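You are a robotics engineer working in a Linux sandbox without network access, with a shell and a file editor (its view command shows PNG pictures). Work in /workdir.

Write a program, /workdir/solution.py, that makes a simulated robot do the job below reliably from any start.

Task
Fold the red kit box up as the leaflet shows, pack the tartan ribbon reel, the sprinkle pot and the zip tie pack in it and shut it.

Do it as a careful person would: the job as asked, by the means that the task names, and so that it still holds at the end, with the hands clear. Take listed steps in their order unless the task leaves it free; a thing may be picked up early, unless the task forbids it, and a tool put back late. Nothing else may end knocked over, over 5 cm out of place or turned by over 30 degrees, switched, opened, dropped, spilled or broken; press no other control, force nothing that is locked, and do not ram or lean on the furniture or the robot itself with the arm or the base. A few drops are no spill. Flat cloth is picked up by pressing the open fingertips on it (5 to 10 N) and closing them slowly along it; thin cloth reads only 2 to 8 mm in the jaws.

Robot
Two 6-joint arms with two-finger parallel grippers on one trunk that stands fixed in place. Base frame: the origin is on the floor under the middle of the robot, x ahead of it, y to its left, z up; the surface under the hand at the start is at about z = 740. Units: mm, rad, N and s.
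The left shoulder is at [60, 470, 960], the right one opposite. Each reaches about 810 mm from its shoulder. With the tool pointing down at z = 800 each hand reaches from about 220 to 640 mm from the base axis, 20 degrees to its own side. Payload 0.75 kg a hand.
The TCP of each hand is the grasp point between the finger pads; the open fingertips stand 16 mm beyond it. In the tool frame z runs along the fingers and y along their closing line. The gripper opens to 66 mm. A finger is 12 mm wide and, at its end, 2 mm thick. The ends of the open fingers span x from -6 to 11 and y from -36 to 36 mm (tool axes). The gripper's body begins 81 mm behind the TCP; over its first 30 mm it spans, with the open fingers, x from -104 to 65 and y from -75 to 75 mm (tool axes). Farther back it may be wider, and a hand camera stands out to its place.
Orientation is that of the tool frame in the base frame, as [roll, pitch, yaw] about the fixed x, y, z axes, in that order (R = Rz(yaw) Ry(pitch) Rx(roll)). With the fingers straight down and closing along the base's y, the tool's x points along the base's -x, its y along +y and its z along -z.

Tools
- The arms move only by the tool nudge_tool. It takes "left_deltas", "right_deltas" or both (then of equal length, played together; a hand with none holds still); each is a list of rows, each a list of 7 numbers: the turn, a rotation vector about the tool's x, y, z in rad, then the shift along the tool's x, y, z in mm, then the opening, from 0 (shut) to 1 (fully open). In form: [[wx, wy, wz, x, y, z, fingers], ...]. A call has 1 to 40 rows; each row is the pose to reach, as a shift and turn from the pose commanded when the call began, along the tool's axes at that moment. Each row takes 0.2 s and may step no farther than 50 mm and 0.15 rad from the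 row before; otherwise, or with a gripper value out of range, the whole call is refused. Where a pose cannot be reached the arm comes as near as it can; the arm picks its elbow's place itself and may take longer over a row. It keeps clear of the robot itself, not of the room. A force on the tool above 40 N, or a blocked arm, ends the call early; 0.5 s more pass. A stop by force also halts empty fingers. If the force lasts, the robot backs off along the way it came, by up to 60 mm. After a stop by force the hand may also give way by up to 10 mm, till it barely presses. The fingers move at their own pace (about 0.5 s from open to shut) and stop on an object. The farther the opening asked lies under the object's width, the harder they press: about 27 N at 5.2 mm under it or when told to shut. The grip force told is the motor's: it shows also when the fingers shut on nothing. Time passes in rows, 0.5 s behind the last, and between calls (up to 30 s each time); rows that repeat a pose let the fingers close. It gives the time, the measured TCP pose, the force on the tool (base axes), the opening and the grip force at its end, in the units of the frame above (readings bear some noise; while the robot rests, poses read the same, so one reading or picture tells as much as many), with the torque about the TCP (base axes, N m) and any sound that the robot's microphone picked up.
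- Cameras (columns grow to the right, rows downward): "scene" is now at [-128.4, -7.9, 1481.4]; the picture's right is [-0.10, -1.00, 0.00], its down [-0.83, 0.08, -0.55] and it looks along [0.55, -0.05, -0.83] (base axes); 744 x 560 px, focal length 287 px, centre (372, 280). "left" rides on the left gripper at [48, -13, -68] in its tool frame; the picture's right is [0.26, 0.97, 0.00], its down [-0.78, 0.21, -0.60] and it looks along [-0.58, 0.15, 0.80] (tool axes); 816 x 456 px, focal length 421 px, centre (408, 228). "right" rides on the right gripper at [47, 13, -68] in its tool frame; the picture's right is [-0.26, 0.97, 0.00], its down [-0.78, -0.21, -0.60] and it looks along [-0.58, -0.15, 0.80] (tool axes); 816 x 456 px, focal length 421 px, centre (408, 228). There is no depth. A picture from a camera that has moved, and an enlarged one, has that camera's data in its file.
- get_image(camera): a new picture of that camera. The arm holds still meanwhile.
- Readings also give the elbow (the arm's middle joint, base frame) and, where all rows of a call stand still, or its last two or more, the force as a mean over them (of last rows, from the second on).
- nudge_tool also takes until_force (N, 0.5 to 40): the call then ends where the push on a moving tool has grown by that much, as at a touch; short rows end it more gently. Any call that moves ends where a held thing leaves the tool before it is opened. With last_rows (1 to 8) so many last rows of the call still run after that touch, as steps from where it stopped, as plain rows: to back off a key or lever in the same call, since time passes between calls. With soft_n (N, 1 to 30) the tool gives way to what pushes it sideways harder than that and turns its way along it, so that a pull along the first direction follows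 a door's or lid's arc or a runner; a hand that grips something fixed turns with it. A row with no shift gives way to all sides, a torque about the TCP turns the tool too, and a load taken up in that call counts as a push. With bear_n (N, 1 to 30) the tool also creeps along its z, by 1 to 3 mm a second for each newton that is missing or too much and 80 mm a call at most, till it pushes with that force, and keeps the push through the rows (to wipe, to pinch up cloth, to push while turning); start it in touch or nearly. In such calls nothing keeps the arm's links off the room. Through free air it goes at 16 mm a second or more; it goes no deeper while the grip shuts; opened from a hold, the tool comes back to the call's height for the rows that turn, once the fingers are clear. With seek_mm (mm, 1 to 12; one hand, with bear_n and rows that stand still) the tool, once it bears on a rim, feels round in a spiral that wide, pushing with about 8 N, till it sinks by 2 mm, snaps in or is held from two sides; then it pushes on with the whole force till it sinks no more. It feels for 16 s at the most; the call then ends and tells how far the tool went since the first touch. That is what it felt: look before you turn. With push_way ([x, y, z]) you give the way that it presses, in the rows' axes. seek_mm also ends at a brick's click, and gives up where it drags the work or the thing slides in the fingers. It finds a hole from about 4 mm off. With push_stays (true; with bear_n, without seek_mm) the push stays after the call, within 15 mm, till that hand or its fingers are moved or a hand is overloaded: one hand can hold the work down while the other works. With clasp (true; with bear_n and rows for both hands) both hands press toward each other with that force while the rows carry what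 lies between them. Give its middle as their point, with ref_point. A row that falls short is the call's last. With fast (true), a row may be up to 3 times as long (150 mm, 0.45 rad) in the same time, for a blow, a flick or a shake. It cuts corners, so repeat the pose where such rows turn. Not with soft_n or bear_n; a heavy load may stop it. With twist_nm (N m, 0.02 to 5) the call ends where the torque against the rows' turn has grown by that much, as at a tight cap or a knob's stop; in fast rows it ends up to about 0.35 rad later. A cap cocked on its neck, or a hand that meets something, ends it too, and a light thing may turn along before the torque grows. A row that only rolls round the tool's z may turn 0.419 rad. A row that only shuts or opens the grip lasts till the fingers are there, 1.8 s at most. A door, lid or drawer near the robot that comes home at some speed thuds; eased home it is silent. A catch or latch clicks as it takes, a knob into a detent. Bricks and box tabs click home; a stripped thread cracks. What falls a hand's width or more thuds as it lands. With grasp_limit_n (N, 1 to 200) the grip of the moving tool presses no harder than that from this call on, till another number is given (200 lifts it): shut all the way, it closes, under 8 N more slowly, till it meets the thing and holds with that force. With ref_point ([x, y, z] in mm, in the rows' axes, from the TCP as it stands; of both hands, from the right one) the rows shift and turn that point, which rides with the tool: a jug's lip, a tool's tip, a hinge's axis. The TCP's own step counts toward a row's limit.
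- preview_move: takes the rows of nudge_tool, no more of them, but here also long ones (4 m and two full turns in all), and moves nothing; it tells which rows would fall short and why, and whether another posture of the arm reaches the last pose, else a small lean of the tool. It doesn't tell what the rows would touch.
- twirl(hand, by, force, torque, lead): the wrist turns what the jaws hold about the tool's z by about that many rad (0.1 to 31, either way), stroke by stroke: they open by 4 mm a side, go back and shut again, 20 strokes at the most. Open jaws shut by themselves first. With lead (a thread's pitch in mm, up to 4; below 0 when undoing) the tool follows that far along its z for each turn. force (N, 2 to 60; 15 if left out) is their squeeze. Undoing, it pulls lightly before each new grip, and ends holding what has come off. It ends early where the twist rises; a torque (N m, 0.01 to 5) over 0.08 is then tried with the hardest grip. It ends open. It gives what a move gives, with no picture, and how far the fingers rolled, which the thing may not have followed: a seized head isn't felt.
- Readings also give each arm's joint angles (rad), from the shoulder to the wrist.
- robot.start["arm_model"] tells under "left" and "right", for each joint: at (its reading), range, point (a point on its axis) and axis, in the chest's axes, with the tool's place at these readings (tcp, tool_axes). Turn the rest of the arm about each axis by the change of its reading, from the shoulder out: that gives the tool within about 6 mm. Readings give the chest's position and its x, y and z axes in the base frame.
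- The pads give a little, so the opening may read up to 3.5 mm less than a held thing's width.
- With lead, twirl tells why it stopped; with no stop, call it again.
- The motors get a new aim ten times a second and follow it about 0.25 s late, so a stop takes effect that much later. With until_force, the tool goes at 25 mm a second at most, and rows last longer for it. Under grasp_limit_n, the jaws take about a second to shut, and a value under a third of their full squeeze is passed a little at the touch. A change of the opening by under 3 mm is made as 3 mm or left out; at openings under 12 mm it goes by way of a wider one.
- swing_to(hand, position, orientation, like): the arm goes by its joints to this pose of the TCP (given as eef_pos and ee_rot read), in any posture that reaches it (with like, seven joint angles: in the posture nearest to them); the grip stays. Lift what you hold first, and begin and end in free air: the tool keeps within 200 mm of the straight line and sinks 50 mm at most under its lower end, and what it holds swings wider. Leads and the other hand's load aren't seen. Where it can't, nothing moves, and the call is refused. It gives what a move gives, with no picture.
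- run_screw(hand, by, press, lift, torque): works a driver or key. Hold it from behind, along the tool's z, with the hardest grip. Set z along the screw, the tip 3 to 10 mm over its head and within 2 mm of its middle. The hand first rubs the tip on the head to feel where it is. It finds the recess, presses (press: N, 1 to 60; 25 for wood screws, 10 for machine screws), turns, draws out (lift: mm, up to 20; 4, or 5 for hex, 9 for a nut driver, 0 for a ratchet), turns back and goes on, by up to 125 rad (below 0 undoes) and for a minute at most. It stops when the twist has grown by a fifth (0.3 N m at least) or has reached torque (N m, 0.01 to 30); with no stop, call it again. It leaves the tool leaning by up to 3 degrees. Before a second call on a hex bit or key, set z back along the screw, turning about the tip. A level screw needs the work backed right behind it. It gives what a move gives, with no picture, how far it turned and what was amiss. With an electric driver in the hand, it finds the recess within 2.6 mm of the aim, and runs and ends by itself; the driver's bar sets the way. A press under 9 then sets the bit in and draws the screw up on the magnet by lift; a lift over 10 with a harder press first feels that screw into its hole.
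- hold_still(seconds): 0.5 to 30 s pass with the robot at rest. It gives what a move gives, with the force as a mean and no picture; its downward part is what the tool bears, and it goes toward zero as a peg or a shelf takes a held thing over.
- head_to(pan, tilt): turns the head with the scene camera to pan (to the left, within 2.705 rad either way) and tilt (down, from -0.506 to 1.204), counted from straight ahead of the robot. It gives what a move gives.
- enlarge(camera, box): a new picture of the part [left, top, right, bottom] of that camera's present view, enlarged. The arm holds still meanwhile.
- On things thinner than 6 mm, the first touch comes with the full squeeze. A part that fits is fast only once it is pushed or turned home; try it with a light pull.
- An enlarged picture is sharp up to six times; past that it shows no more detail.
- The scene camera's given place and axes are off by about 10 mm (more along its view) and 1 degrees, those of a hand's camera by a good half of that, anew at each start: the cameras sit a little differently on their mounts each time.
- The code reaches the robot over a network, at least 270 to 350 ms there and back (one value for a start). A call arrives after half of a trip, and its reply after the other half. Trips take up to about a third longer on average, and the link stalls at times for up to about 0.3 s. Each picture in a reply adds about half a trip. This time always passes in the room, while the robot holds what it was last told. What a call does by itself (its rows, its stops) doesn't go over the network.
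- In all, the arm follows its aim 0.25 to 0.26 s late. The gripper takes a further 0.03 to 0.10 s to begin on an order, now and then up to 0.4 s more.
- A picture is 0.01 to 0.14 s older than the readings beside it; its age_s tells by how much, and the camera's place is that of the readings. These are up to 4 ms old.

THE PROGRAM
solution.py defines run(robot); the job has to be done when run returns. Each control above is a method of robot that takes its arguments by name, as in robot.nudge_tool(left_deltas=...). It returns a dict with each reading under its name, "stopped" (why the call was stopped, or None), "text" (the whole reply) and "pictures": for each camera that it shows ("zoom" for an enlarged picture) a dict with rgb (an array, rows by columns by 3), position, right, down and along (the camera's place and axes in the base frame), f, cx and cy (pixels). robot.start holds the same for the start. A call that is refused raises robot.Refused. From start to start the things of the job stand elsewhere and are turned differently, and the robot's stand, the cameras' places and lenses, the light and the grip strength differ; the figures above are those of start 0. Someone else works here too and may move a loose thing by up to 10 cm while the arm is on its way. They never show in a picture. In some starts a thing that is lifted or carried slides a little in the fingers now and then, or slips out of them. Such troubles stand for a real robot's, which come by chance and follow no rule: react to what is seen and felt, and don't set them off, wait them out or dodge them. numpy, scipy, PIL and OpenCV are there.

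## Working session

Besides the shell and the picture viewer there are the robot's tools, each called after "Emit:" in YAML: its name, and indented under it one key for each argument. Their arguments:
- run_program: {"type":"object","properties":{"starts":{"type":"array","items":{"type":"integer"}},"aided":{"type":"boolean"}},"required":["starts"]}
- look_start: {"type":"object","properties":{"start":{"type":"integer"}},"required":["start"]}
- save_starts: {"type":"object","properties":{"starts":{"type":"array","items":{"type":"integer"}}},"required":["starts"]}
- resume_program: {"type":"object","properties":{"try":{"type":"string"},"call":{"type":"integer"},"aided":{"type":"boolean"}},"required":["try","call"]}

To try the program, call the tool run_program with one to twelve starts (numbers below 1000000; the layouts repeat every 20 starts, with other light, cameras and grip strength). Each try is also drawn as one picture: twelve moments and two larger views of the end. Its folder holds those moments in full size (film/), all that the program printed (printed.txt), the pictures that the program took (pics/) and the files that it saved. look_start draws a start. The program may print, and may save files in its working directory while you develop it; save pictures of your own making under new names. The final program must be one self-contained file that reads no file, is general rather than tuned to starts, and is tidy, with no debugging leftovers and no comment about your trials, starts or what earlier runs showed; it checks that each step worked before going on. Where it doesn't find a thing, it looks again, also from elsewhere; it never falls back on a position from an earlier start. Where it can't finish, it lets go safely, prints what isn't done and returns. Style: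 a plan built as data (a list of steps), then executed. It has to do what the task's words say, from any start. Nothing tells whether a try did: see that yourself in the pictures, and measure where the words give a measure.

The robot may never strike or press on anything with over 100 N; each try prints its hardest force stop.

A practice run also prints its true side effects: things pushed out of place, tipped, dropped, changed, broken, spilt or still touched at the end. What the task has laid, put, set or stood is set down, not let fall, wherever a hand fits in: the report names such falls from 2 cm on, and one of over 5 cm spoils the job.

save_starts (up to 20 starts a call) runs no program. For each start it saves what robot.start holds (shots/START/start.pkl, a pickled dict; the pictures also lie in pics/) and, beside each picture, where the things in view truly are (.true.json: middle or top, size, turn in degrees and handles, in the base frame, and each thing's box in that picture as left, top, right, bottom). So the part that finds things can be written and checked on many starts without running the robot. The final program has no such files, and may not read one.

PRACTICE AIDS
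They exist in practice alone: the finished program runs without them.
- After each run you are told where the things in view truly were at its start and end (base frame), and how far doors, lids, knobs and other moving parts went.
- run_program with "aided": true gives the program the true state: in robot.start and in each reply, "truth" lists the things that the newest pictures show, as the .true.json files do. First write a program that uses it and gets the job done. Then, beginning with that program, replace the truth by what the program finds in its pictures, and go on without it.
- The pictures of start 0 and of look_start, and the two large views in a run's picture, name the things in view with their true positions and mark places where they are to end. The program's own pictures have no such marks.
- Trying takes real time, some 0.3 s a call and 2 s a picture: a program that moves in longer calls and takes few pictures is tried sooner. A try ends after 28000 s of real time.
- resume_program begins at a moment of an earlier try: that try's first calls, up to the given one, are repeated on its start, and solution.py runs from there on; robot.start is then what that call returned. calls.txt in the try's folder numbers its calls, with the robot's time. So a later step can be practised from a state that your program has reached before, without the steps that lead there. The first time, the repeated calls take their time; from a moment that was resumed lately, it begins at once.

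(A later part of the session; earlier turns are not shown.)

View /tmp/ends.png

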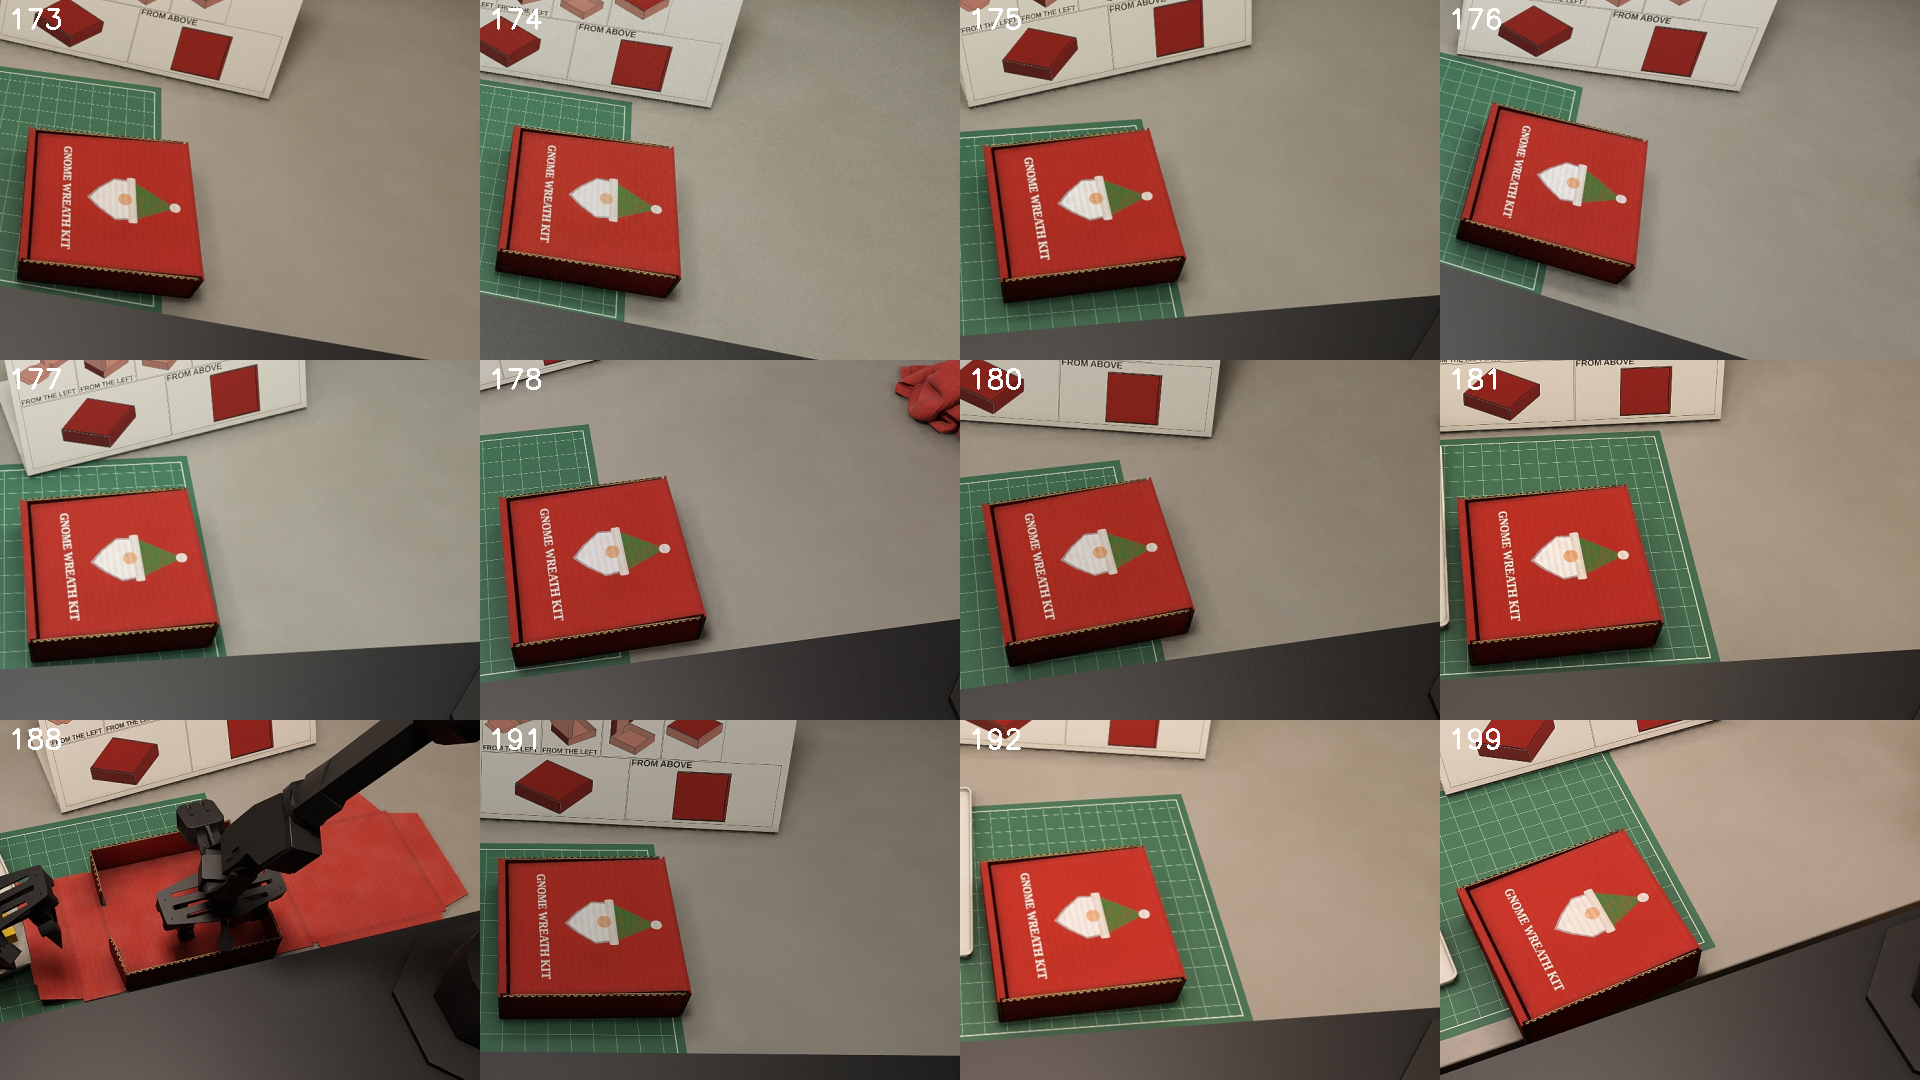

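View /tmp/packed.png

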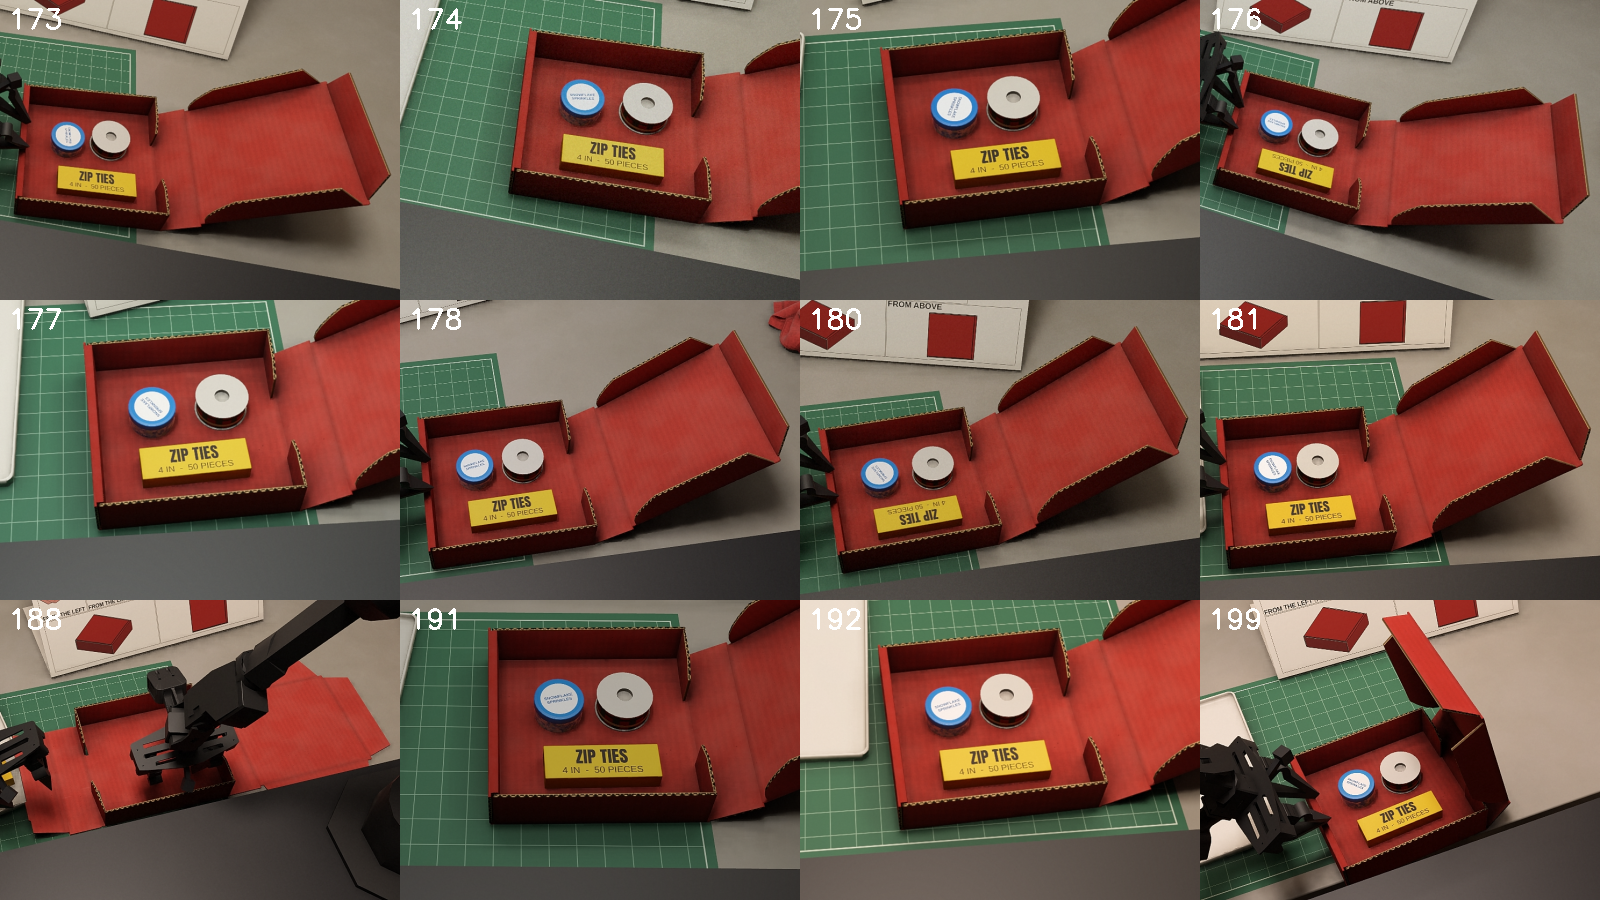

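```bash
cd /workdir; cmp solution.py dev/keep/solution_156.py && echo same; wc -l solution.py; ls; ls -d */156* 2>/dev/null; cat dev/ends.py | head -30
```

```text
same
2454 solution.py
__pycache__
detail.txt
dev
geo_truth.py
log.txt
mk.sh
pics
runs
shots
solution.py
src
start0
runs/156_start173
runs/156_start174
runs/156_start175
runs/156_start176
runs/156_start177
runs/156_start178
runs/156_start180
runs/156_start181
runs/156_start188
runs/156_start191
runs/156_start192
runs/156_start199
import sys,glob,cv2,numpy as np
tiles=[]
for d in sorted(glob.glob('/workdir/runs/%s_start*'%sys.argv[1])):
    z=sorted(glob.glob(d+'/pics/*_zoom.png'),key=lambda f:int(f.split('/')[-1].split('_')[0]))[-1]
    im=cv2.imread(z); h,w=im.shape[:2]
    im=cv2.resize(im,(480,360),interpolation=cv2.INTER_AREA)
    cv2.putText(im,d.split('start')[-1],(8,28),0,0.9,(255,255,255),2); tiles.append(im)
while len(tiles)%4: tiles.append(0*tiles[0])
cv2.imwrite('/tmp/ends.png',np.vstack([np.hstack(tiles[i:i+4]) for i in range(0,len(tiles),4)]))
```

```bash
cd /workdir; cat src/i_walls.py
```

```text
# ---------------------------------------------------------------------------- sides and ears
# A flat panel offers nothing to grip. One finger's inner face is pressed against its edge
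# and lifts it by friction; the crease keeps enough of that bend for the tip to get under.

OVERBEND = {'side': (164, 168), 'front ear': (147, 156), 'back ear': (154, 160),
            'top': (53, 63), 'wing': (166, 172), 'flap': (105, 125)}


def overbend(job, name):
    """How far to bend a crease so that it springs back to its angle; farther with each try."""
    first, most = OVERBEND[name.split(' ', 1)[-1]]
    return min(first + 5 * job.attempt, most)


def scooper(u, lean, flip, tilt=4.5):
    """Makes keys for the finger whose inner face pushes an edge that points along u."""
    R = frame(-u * tan(tilt) - cross(UP, u) * tan(lean) - UP, flip * u)

    def make(p, push=NOTHING, step=6, gap=62, rest=0):
        touch = (low_corner(R), flip * gap / 2, TIP_Z)
        return key(R, (p[0], p[1], max(p[2], -1)), touch, gap, push, step, rest)
    return make


def arc(u, angle):
    return cos(angle) * u + sin(angle) * UP


def crack_keys(make, hinge, u, length, force, angles=(7, 13, 19, 25, 32)):
    """Lifts a flat panel by the friction at its edge."""
    edge = hinge + length * u - 2.5 * UP
    keys = [make(edge + 7 * u + 32 * UP), make(edge + 7 * u, -3 * UP, 5, rest=1),
            make(edge, -force / 2 * u - 3 * UP, 2), make(edge, -force * u - 2 * UP, 2)]
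    for a, step in ((75 / length, 0.5), (300 / length, 2.3), *product(angles, [length / 22])):
        out, normal = arc(u, a), arc(u, a + 90)
        push = min(1, a / angles[1]) * 230 / length * normal - force * (1 - a / 120) * out
        keys.append(make(hinge + length * out - 2.3 * normal, push, step))
    return keys


def crack_crease(job, hand, make_strokes, forces):
    """Lifts an edge and leaves it, with one force after another until the finger keeps hold."""
    for force in forces:
        crack, leave = make_strokes(force=force)[:2]
        reach(job, hand, crack)
        stroke(job, hand, crack[1:], braced=True)
        borne = job.reading(hand, 'grasp_force') > 0.8
        stroke(job, hand, leave, braced=True)
        job.look()
        if borne:
            break


def behind(F, edge, u, depth, tilt=4.5):
    """Where a fingertip bears a panel (pose F, lying along u when flat), and its way to push."""
    out, normal = F[:3, :3] @ u, F[:3, 2]
    if out @ u < sin(tilt + 1):
        return apply(F, edge) - depth * out, normal
    return apply(F, edge) - depth * arc(u, 89 - tilt), arc(u, 184.5 - tilt)


def side_strokes(side, y, later, lean, flip, now=0, top=164, force=18):
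    """The strokes that crack a side's crease, leave its edge, bend it over, press, come back.

    On the side next to the robot the hand leans over with the card as it presses.
    """
    u, name = SIGN[side] * X, f'{side} side'
    make, edge = scooper(u, SIGN[side] * lean, flip), 146.6 * u + later * Y

    def at(a):
        return behind(place(name, {name: a}), edge, u, 11)

    def pushing(a, push, tilt=0):
        point, way = at(a)
        tilted = scooper(u, SIGN[side] * lean, flip, 4.5 + tilt * (side == 'right'))
        return tilted(point, push * way, 5, 62 - a / 6)

    crack = crack_keys(make, 96.4 * u + y * Y + CARD / 2 * UP, u, 50.2, force)
    leave = [crack[-1]._replace(push=crack[-1].push / 4), crack[0]._replace(step=8)]
    if now < 25:
        over = [make(edge + 7 * u + 30 * UP), make(edge + 7 * u - UP, -2 * UP, 5, rest=1),
                make(edge - UP, -8 * u - UP, 3)]
    else:
        over = [make(at(now)[0] + 10 * u + z * UP, gap=44) for z in (36, 0)]
    over += [pushing(*stage) for stage in (
        (20, 9), (30, 8), (45, 7), (60, 6), (75, 6), (90, 6), (105, 7), (120, 8), (135, 8, 2),
        (146, 5, 6)) if stage[0] > now]
    press = [pushing(*stage)._replace(rest=2) for stage in (
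        (155, 5, 10), (top, 8, 12), (top, 13, 14.5), (top, 18, 17), (top, 23, 19.5))]
    back = [make(point, step=10, gap=40) for point in
            (at(125)[0], at(100)[0], at(78)[0], 116 * u + later * Y + 66 * UP)]
    return crack, leave, over, press, back


def fold_side(job, side):
    name, ys = f'{side} side', (-80, -40, 0, 40, 80)
    now, top = job.angles[name], overbend(job, name)
    ways = {(hand, tag): side_strokes(side, *tag, now, top)
            for hand, y, on, lean, flip in product(SIGN, ys, (0, 45, 90), (0, 4, 8), (1, -1))
            for tag in [(y, np.clip(y + on * SIGN[hand], -85, 85), lean * SIGN[hand], flip)]}

    def work(B):
        room = Room(job, B, family(name), 2)
        for (hand, tag), (crack, leave, over, press, back) in ways.items():
            alone = room.rate(Choice((tag[2] / 3) ** 2 + abs(tag[1] - tag[0]) / 60, hand,
                                     [press[0], press[-1], *back], tag))
            if alone:
                yield alone._replace(keys=(crack + leave) * int(now <= 3) + over)

    spots = list(product(SIGN[side] * np.array((-45, -15, 15)), (-120, *ys), [21]))
    planner = with_holder(job, work, family(name), SIGN, spots,
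                          lambda tag, spot: askew(tag[0] - spot[1]), least=2)
    work, hold = arrange(job, (384 + 14 * SIGN[side], -90), planner, {name: 90})
    hold_down(job, hold)
    if now <= 3:
        crack_crease(job, work.hand, partial(side_strokes, side, *work.tag), (18, 20, 22, 24))
    over, press, back = ways[work.hand, work.tag][2:]
    reach(job, work.hand, over)
    stroke(job, work.hand, over[1:], braced=True)
    let_go(job, hold.hand)
    go(job, hold.hand, ASIDE[hold.hand], hold.keys[0].gap)
    for k in press:
        if norm(job.reading(work.hand, 'wrist_force')) > 33:
            job.wait(20)
            continue
        stroke(job, work.hand, [k])
        if k is not press[0] and shortfall(job, work.hand)[2] > -3:
            break
    job.wait(12)
    stroke(job, work.hand, back)
    job.angles.update(zip(family(name), (90, -30, -30)))


def ear_keys(side, end, back, leans, yaws, flip, now, top):
    """Pushes an ear round, low down, while the tool leans back toward a bearing and turns along.

    leans and yaws give the tool's first and last.
    """
    s, e = SIGN[side], 1 if end == 'back' else -1

    def way(a):
        return np.array([-s * sin(a), e * cos(a), 0])

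    def at(a, z, step=7, rest=0):
        yaw = np.interp(a, (10, 120), yaws)
        toward = -tan(np.interp(a, (-40, 80), leans)) * np.array([cos(back), sin(back), 0])
        lag, normal = max(a, 0) - yaw, way(max(a, 0) + 90)
        clear = 0.14 + (0.38 if flip * s * e * lag > 0 else 0.23) * abs(sin(lag))
        R = frame(toward + normal * max(0, clear - toward @ normal) - UP, -flip * way(yaw + 90))
        point = (s * 96.4, e * 98.3, z + 12) + 42 * way(a) - 3 * way(a + 90)
        return key(R, point, tip(58, flip), 58, step=step, rest=rest)

    keys = [at(now - 20, 56), at(now - 20, 5)]
    keys += [at(a, np.interp(a, (50, top), (5, -3))) for a in np.linspace(now, top, 10)]
    return keys + [at(top, -4, rest=20), at(120, -6), at(95, -8), at(66, -8), at(66, 56, 12)]


def fold_ear(job, side, end):
    name, s, e = f'{side} {end} ear', SIGN[side], 1 if end == 'back' else -1

    def work(B):
        for hand, yaws, leans, flip in product(
                SIGN, product((0, 20), (60, 75, 88)),
                ((0, 0), (20, 20), (8, 27), (14, 35), (18, 41), (35, 35)), (1, -1)):
            keys = ear_keys(side, end, bearing(B, hand, (96 * s, 98 * e)), leans, yaws, flip,
                            job.angles[name], overbend(job, name))
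            cost = abs(yaws[1] - 75) / 30 + (leans[1] / 25) ** 2 + (leans[0] != leans[1]) / 2
            yield Choice(cost, hand, keys, None)

    levers = {(x, y): np.hypot(x - 96 * s, y - 98 * e)
              for x, y in product((-50, 0, 50), (-130, -55, 0, 55))}
    spots = [(*spot, max(7, lever / 10 - 12)) for spot, lever in levers.items() if lever > 110]
    planner = with_holder(job, work, (name, f'{side} side'), SIGN, spots)
    work, hold = arrange(job, (370, -90), planner, ease=3)
    hold_down(job, hold)
    reach(job, work.hand, work.keys)
    stroke(job, work.hand, work.keys[1:])


# ---------------------------------------------------------------------------- the rolled front wall

FRONT = ROLL + ('right front ear', 'left front ear')
TUCKED = dict(zip(ROLL, (90, 84, 96)))
BASE_SPOTS = list(product((0, 20, 45), (30, 65), [15]))


def rolled(angles):
    return place('inner wall', dict(zip(ROLL, angles)))


def front_edge(x):
    """How far the inner wall's edge lies from the middle of the base; the tabs stand out."""
    return 210.5 if 35 < abs(x) < 71 else 207.5


def front_crack(x, lean, flip, tilt, top, force=15):
    """The strokes that bend the wall top's two creases and let the inner wall down again.

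    The push along the inner wall keeps the front wall flat meanwhile.
    """
    lifting = partial(crack_keys, scooper(-Y, lean, flip, tilt), np.array([x, -156, CARD / 2]), -Y,
                      front_edge(x) - 156, angles=np.linspace(12, top, 5))
    eased = lifting(4)
    return lifting(force), [k._replace(step=5) for k in eased[:-4:-1]] + eased[:1]


def front_scoop(x, lean, flip, tilt):
    """The stroke that gets under the inner wall's raised edge and pushes the front panels over."""
    end, make = front_edge(x), scooper(-Y, lean, flip, tilt)
    keys = [make((x, -end - 9, 40)), make((x, -end - 9, -1), -3 * UP, 6, rest=1),
            make((x, -end, -1), 8 * Y - 2 * UP, 2)]
    for angles, depth, force, step in (
            ((4, 4, 3), 1, 8, 3), ((12, 11, 7), 3, 7, 3), ((22, 14, 8), 4, 6, 4),
            ((40, 24, 10), 8, 5, 7), ((56, 30, 10), 12, 4, 7), ((68, 36, 10), 14, 4, 7),
            ((45, 26, 6), 14, 0, 12), ((26, 20, 2), 14, 0, 12), ((12, 14, 0), 14, 0, 12)):
        point, way = behind(rolled(angles), (x, -end, 0), -Y, depth, tilt)
        keys.append(make(point, force * way + min(force, 1.5) * UP, step))
    return keys + [make((x, -end - 12, 50), step=12)]


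def raise_front(job):
    """An upright finger holds the edge best for cracking; a tilted one gets under it."""
    work, top = [], overbend(job, 'wall top')
    for *stance, upright, tilted in product((-20, 0, 20, 53), (0, 12, 24), (1, -1), (4.5, 14),
                                            (22, 34)):
        cost = (stance[0] / 60) ** 2 + (stance[1] / 20) ** 2 + upright / 3 + tilted / 24 - 2.4
        keys = front_crack(*stance, upright, top)[0] + front_scoop(*stance, tilted)
        work.append(Choice(cost, 'left', keys, (*stance, upright, tilted)))
    planner = with_holder(job, work, FRONT, ['right'], [(x, y, 17) for x, y, _ in BASE_SPOTS],
                          lambda tag, spot: askew(tag[0] - spot[0]))
    work, hold = arrange(job, (350, -90), planner)
    hold_down(job, hold)
    *stance, upright, tilted = work.tag
    crack_crease(job, 'left', partial(front_crack, *stance, upright, top), (15, 12, 17, 14))
    scoop = front_scoop(*stance, tilted)
    reach(job, 'left', scoop)
    stroke(job, 'left', scoop[1:], braced=True)


def jaws(outer, inner, tilt, flip, push=NOTHING, step=5):
    """The key with the fingertips at two points and the tool tilted about the line between."""
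    y = unit(np.subtract(inner, outer))
    R = turn(y, tilt) @ frame(y * y[2] - UP, flip * y)
    return key(R, np.add(outer, inner) / 2, tip(), norm(np.subtract(inner, outer)), push, step)


def tuck_keys(x, tilt, flip, sprung):
    """One finger stands the front wall up; the other rolls the inner wall over and down.

    It first presses close behind the wall top, so that this crease is bent before the next,
    and at last it rises a little, so that the tabs don't jam on the base. The final two keys
    pinch the walls together and drag the tabs down into their slots.
    """
    def astride(inner, lean, gap, push=NOTHING, step=6):
        return jaws(inner - gap * arc(Y, lean), inner, tilt, flip, push, step)

    stages = [((25, 30, 0), 30, 38, 30, 2), ((45, 38, 0), 32, 45, 54, 2),
              ((65, 42, 2), 36, 45, 54, 2), ((83, 46, 4), 36, 45, 54, 2),
              ((89, 56, 8), 26, 38, 38, 4), ((89, 72, 10), 17, 30, 29, 8),
              ((89, 90, 14), 14, 22, 24, 12), ((89, 90, 28), 24, 14, 31, 7),
              ((89, 88, 44), 32, 5, 34, 6)]
    if sprung:
        keys = [astride(np.array([x, -122, 112]), 40, 52)]
        stages[:5] = ((50, 55, 30), 24, 40, 52, 0), ((70, 55, 30), 24, 40, 50, 2), (
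            (87, 56, 24), 22, 38, 42, 3)
    else:
        keys = [astride(np.array([x, *p]), 24, 0.5, step=9) for p in ((-205, 80), (-200, 34))]
    for angles, down, lean, gap, force in stages:
        F = rolled(angles)
        push = force * unit(F[:3, 2] - UP) + 3 * Y * (force > 4)
        keys.append(astride(apply(F, (x, -159.5 - down, 0)), lean, gap, push))
    for outer, inner, force in (((-105, 24), (-68, 22), 4), ((-105, 10), (-68, 8), 1),
                                ((-105, 6), (-80, 5.5), 0), ((-106, 6), (-91, 7), 0),
                                ((-103, 1), (-93, 1), 17)):
        keys.append(jaws((x, *outer), (x, *inner), tilt, flip, -force * UP, 4))
    return keys[:-1] + [keys[-2]._replace(gap=0, rest=5), keys[-1]._replace(gap=0, step=2, rest=2)]


def look_at_roll(job):
    if job.clicks > 1:
        job.angles.update(TUCKED)
    measure(job, {'front wall': (0, 96), 'wall top': (0, 96), 'inner wall': (0, 112)})


def roll_is_down(job):
    return (job.clicks > 1 and job.levelled and job.angles['front wall'] > 82
            and job.angles['wall top'] > 60)


def roll_down(job, keys):
    """Rolls the inner wall down and works its tabs into their slots, pinching hard and lightly.

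    Before the jaws close in, the holding hand eases off, so that the box can centre between them.
    """
    reach(job, 'left', keys)
    stroke(job, 'left', keys[1:-4])
    stroke(job, 'right', [present(job, 'right')._replace(push=-7 * UP)])
    stroke(job, 'left', keys[-4:-3])
    low = keys[-1]._replace(push=-10 * UP, rest=8)
    for squeeze, part in ((200, keys[-3:]), (6, [low]), (200, [low]), (5, [low]), (2, [low])) * 3:
        stroke(job, 'left', part, grasp_limit_n=squeeze)
        if job.clicks > 1:
            break
    home, wide = job.reading('left', 'opening') < 13, low._replace(gap=60)
    stroke(job, 'left', [lifted(low, 0), lifted(wide, 9, 2)._replace(rest=2)])
    stroke(job, 'left', [lifted(wide, 75)], grasp_limit_n=200)
    if not home:
        job.angles.update(zip(ROLL, (50, 50, 60)))
        raise Stuck('the inner wall does not come home')
    job.angles.update(TUCKED)
    job.look()


def press_home(job, hold):
    """Presses the wall top level, and harder if the tabs have not yet clicked."""
    work = [Choice((lean / 10) ** 2 + (x / 40) ** 2, 'left',
                   press_keys(leaning(lean, -90, flip), (x, -96.5), 30, 14, 54), None)
            for x, lean, flip in product((0, 30), (0, 12, 24), (1, -1))]
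    work = best_pair(Room(job, job.box, FRONT).rank(work), [hold])[1]
    if work is None:
        raise Stuck('the hand finds no posture for pressing the tabs')
    reach(job, 'left', work.keys)
    stroke(job, 'left', work.keys[1:2])
    for force in (15, 20, 25):
        stroke(job, 'left', [work.keys[2]._replace(push=-force * UP, rest=3)])
        if job.clicks > 1:
            break
    job.levelled = True
    let_go(job, 'left')


def tuck_front(job):
    sprung = job.angles['front wall'] > 44
    work = [Choice((x / 20) ** 2 + (tilt / 12) ** 2, 'left', tuck_keys(x, tilt, flip, sprung), x)
            for x, tilt, flip in product((0, 20), (0, 12, -12, 22, -22), (1, -1))]
    work, hold = arrange(job, (360, -90), with_holder(job, work, FRONT, ['right'], BASE_SPOTS))
    hold_down(job, hold)
    if job.clicks < 2 or job.levelled:
        roll_down(job, work.keys)
    press_home(job, hold)
```

```bash
cd /workdir; ls runs/156_start188; cat runs/156_start188/printed.txt; wc -l runs/156_start188/calls.txt; ls runs/156_start188/pics | wc -l; ls runs/156_start188/film
```

```text
calls.txt
film
film.png
pics
printed.txt
solution.py
Trying to fold the left front ear: the hands find no postures for it.
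Not done: raise the front wall; tuck the inner wall in; lift the lid off the table; raise the back wall; fold the right wing; fold the left wing; fold the flap; pack the tartan ribbon reel; pack the sprinkle pot; pack the zip tie pack; shut the lid.
345 runs/156_start188/calls.txt
198
00_0s.png
01_34s.png
02_60s.png
03_97s.png
04_145s.png
05_218s.png
06_281s.png
07_400s.png
08_565s.png
09_745s.png
10_827s.png
11_954s.png
```

```bash
cd /workdir; sed -n 130,345p runs/156_start188/calls.txt | cut -c1-170 | head -130
```

```text
130 316.7 s enlarge
131 318.4 s nudge_tool
132 320.4 s nudge_tool
133 322.0 s nudge_tool
134 322.4 s enlarge
135 323.6 s nudge_tool
136 324.0 s enlarge
137 326.1 s nudge_tool
138 331.1 s nudge_tool
139 331.4 s enlarge
140 332.9 s nudge_tool
141 335.1 s nudge_tool
142 335.5 s enlarge
143 339.7 s nudge_tool
144 348.6 s nudge_tool
145 357.4 s nudge_tool
146 359.4 s nudge_tool
147 359.8 s enlarge
148 366.9 s nudge_tool
149 372.3 s nudge_tool
150 374.8 s nudge_tool
151 375.1 s enlarge
152 376.8 s nudge_tool
153 378.8 s nudge_tool
154 380.1 s nudge_tool
155 380.4 s enlarge
156 381.7 s nudge_tool
157 382.0 s enlarge
158 384.3 s nudge_tool
159 389.1 s nudge_tool
160 389.4 s enlarge
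161 390.9 s nudge_tool
162 392.9 s nudge_tool
163 393.3 s enlarge
164 400.0 s nudge_tool
165 408.9 s nudge_tool
166 417.7 s nudge_tool
167 418.8 s nudge_tool
168 419.1 s enlarge
169 428.3 s nudge_tool
170 433.6 s nudge_tool
171 437.9 s nudge_tool
172 438.3 s enlarge
173 439.8 s nudge_tool
174 441.8 s nudge_tool
175 443.4 s nudge_tool
176 443.7 s enlarge
177 445.2 s nudge_tool
178 445.5 s enlarge
179 446.8 s nudge_tool
180 447.1 s enlarge
181 449.9 s nudge_tool
182 452.4 s nudge_tool
183 452.7 s enlarge
184 454.4 s nudge_tool
185 456.4 s nudge_tool
186 456.7 s enlarge
187 460.8 s nudge_tool
188 469.6 s nudge_tool
189 478.5 s nudge_tool
190 478.8 s enlarge
191 492.5 s nudge_tool
192 495.6 s nudge_tool
193 499.1 s nudge_tool
194 499.4 s enlarge
195 500.9 s nudge_tool
196 503.0 s nudge_tool
197 506.7 s nudge_tool
198 507.0 s enlarge
199 509.3 s nudge_tool
200 509.6 s enlarge
201 511.1 s nudge_tool
202 511.4 s enlarge
203 513.8 s nudge_tool
204 530.0 s nudge_tool
205 533.3 s nudge_tool
206 533.7 s enlarge
207 535.2 s nudge_tool
208 537.2 s nudge_tool
209 538.3 s nudge_tool
210 538.6 s enlarge
211 540.7 s nudge_tool
212 543.7 s nudge_tool
213 544.8 s swing_to
214 548.4 s nudge_tool
215 549.5 s swing_to
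216 549.8 s enlarge
217 565.2 s nudge_tool
218 565.5 s enlarge
219 567.0 s nudge_tool
220 569.1 s nudge_tool
221 569.4 s enlarge
222 575.1 s nudge_tool
223 584.0 s nudge_tool
224 592.4 s nudge_tool
225 592.8 s enlarge
226 597.3 s nudge_tool
227 600.8 s nudge_tool
228 604.7 s nudge_tool
229 607.4 s nudge_tool
230 607.7 s enlarge
231 609.2 s nudge_tool
232 611.3 s nudge_tool
233 613.3 s nudge_tool
234 613.6 s enlarge
235 616.1 s nudge_tool
236 619.2 s nudge_tool
237 619.5 s enlarge
238 621.2 s nudge_tool
239 623.5 s nudge_tool
240 623.8 s enlarge
241 630.1 s nudge_tool
242 638.8 s nudge_tool
243 641.5 s nudge_tool
244 641.8 s enlarge
245 643.1 s nudge_tool
246 651.8 s nudge_tool
247 654.2 s nudge_tool
248 654.5 s enlarge
249 655.8 s nudge_tool
250 664.5 s nudge_tool
251 667.2 s nudge_tool
252 667.5 s enlarge
253 668.8 s nudge_tool
254 677.5 s nudge_tool
255 679.9 s nudge_tool
256 680.2 s enlarge
257 683.0 s nudge_tool
258 692.0 s nudge_tool
259 697.2 s nudge_tool
```

View /workdir/runs/156_start188/film.png

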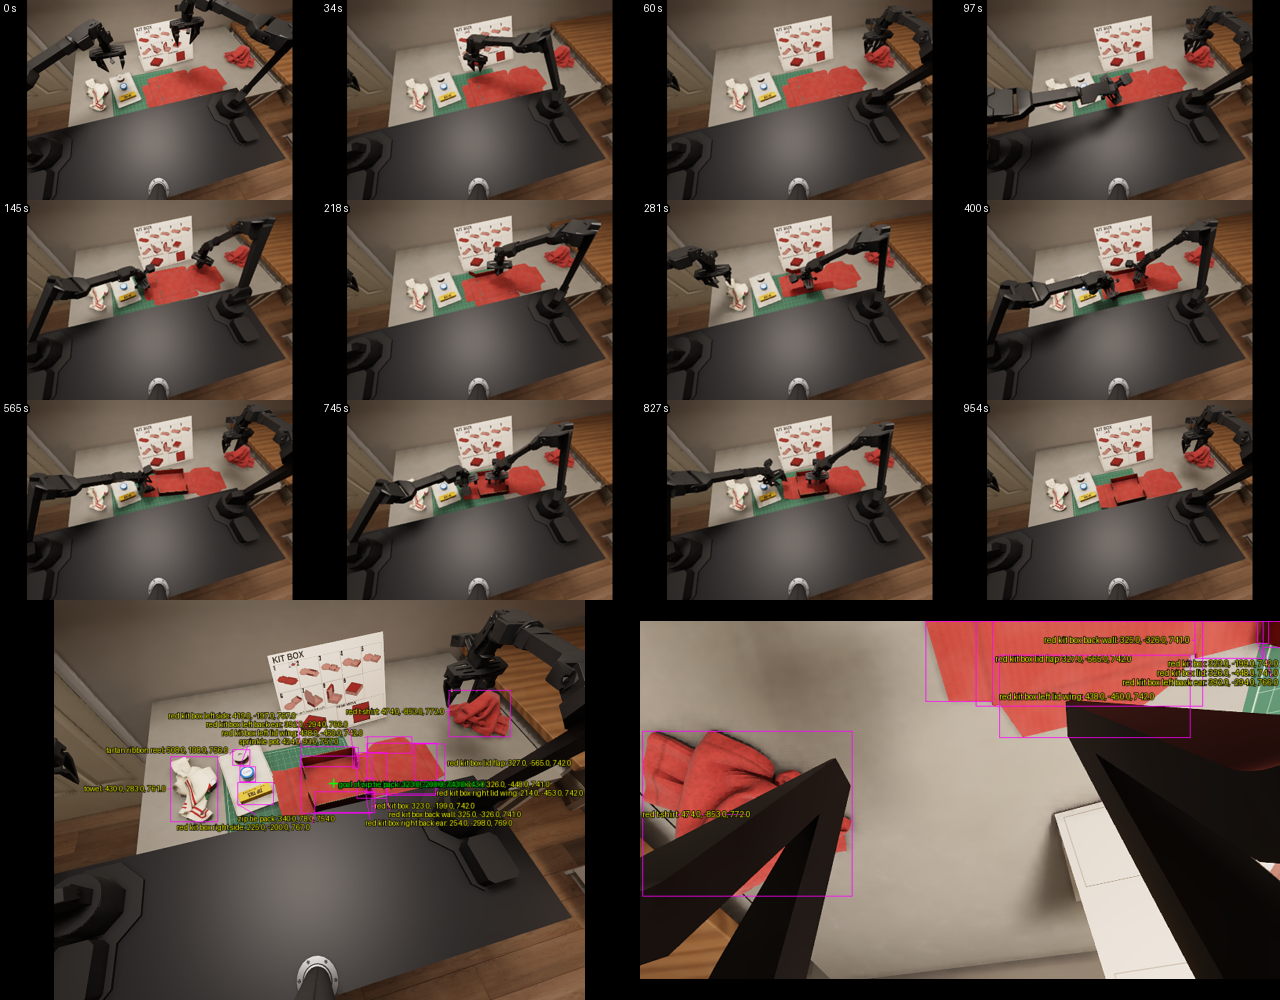

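```bash
cd /workdir; cat dev/shot.py; sed -n 260,345p runs/156_start188/calls.txt | awk '{printf "%s:%s:%s ", $1,$2,substr($4,1,3)}'; echo; ls runs/156_start188/pics | tail -70 | grep png | tr '\n' ' '
```

```text
# shot.py RUN n1 n2 ... : montage of the pictures taken at those calls -> /tmp/shot.png
import sys,pickle,glob,cv2,numpy as np
d=glob.glob('/workdir/runs/'+sys.argv[1]+'*')[0]
S={s['n']:s for s in pickle.load(open(d+'/shots.pkl','rb'))}
ims=[]
for n in map(int,sys.argv[2:]):
    im=cv2.imdecode(np.frombuffer(S[n]['png'],np.uint8),1)[:,:,::-1].copy()
    im=cv2.resize(im,(640,480)); cv2.putText(im,str(n),(5,25),0,0.9,(0,255,255),2); ims.append(im)
while len(ims)%2: ims.append(ims[0]*0)
cv2.imwrite('/tmp/shot.png',np.vstack([np.hstack(ims[i:i+2]) for i in range(0,len(ims),2)]))
260:697.5:enl 261:700.5:nud 262:701.5:nud 263:703.6:nud 264:703.9:enl 265:706.6:nud 266:715.5:nud 267:716.9:nud 268:719.9:nud 269:720.2:enl 270:721.5:nud 271:730.3:nud 272:731.8:nud 273:734.6:nud 274:734.9:enl 275:736.2:nud 276:745.1:nud 277:746.5:nud 278:749.6:nud 279:749.9:enl 280:751.2:nud 281:760.1:nud 282:761.5:nud 283:764.3:nud 284:764.7:enl 285:767.4:nud 286:776.3:nud 287:781.5:nud 288:781.9:enl 289:785.0:nud 290:786.0:nud 291:788.0:nud 292:788.4:enl 293:796.7:nud 294:805.6:nud 295:807.1:nud 296:810.0:nud 297:810.3:enl 298:813.0:nud 299:822.0:nud 300:827.2:nud 301:827.5:enl 302:835.1:nud 303:839.8:nud 304:842.7:nud 305:843.0:enl 306:844.7:nud 307:846.8:nud 308:848.9:nud 309:849.2:enl 310:850.5:nud 311:850.9:enl 312:853.0:nud 313:856.3:nud 314:856.6:enl 315:858.3:nud 316:860.5:nud 317:860.9:enl 318:867.2:nud 319:876.1:nud 320:877.5:nud 321:880.4:nud 322:880.8:enl 323:883.1:nud 324:892.0:nud 325:897.5:nud 326:897.9:enl 327:901.1:nud 328:902.1:nud 329:904.1:nud 330:904.5:enl 331:906.8:nud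 332:915.7:nud 333:917.1:nud 334:920.0:nud 335:920.3:enl 336:922.6:nud 337:931.6:nud 338:937.0:nud 339:937.3:enl 340:940.5:nud 341:943.5:nud 342:947.6:nud 343:948.6:swi 344:952.7:nud 345:953.8:swi 
241_zoom.png 246_zoom.png 250_zoom.png 256_zoom.png 259_zoom.png 262_zoom.png 266_zoom.png 272_zoom.png 276_zoom.png 279_zoom.png 282_zoom.png 287_zoom.png 291_zoom.png 296_zoom.png 300_zoom.png 304_zoom.png 309_zoom.png 314_zoom.png 319_zoom.png 325_zoom.png 330_zoom.png 334_zoom.png 339_zoom.png 344_zoom.png 349_zoom.png 353_zoom.png 357_zoom.png 359_zoom.png 362_zoom.png 365_zoom.png 371_zoom.png 375_zoom.png 379_zoom.png 384_zoom.png 389_zoom.png 
```

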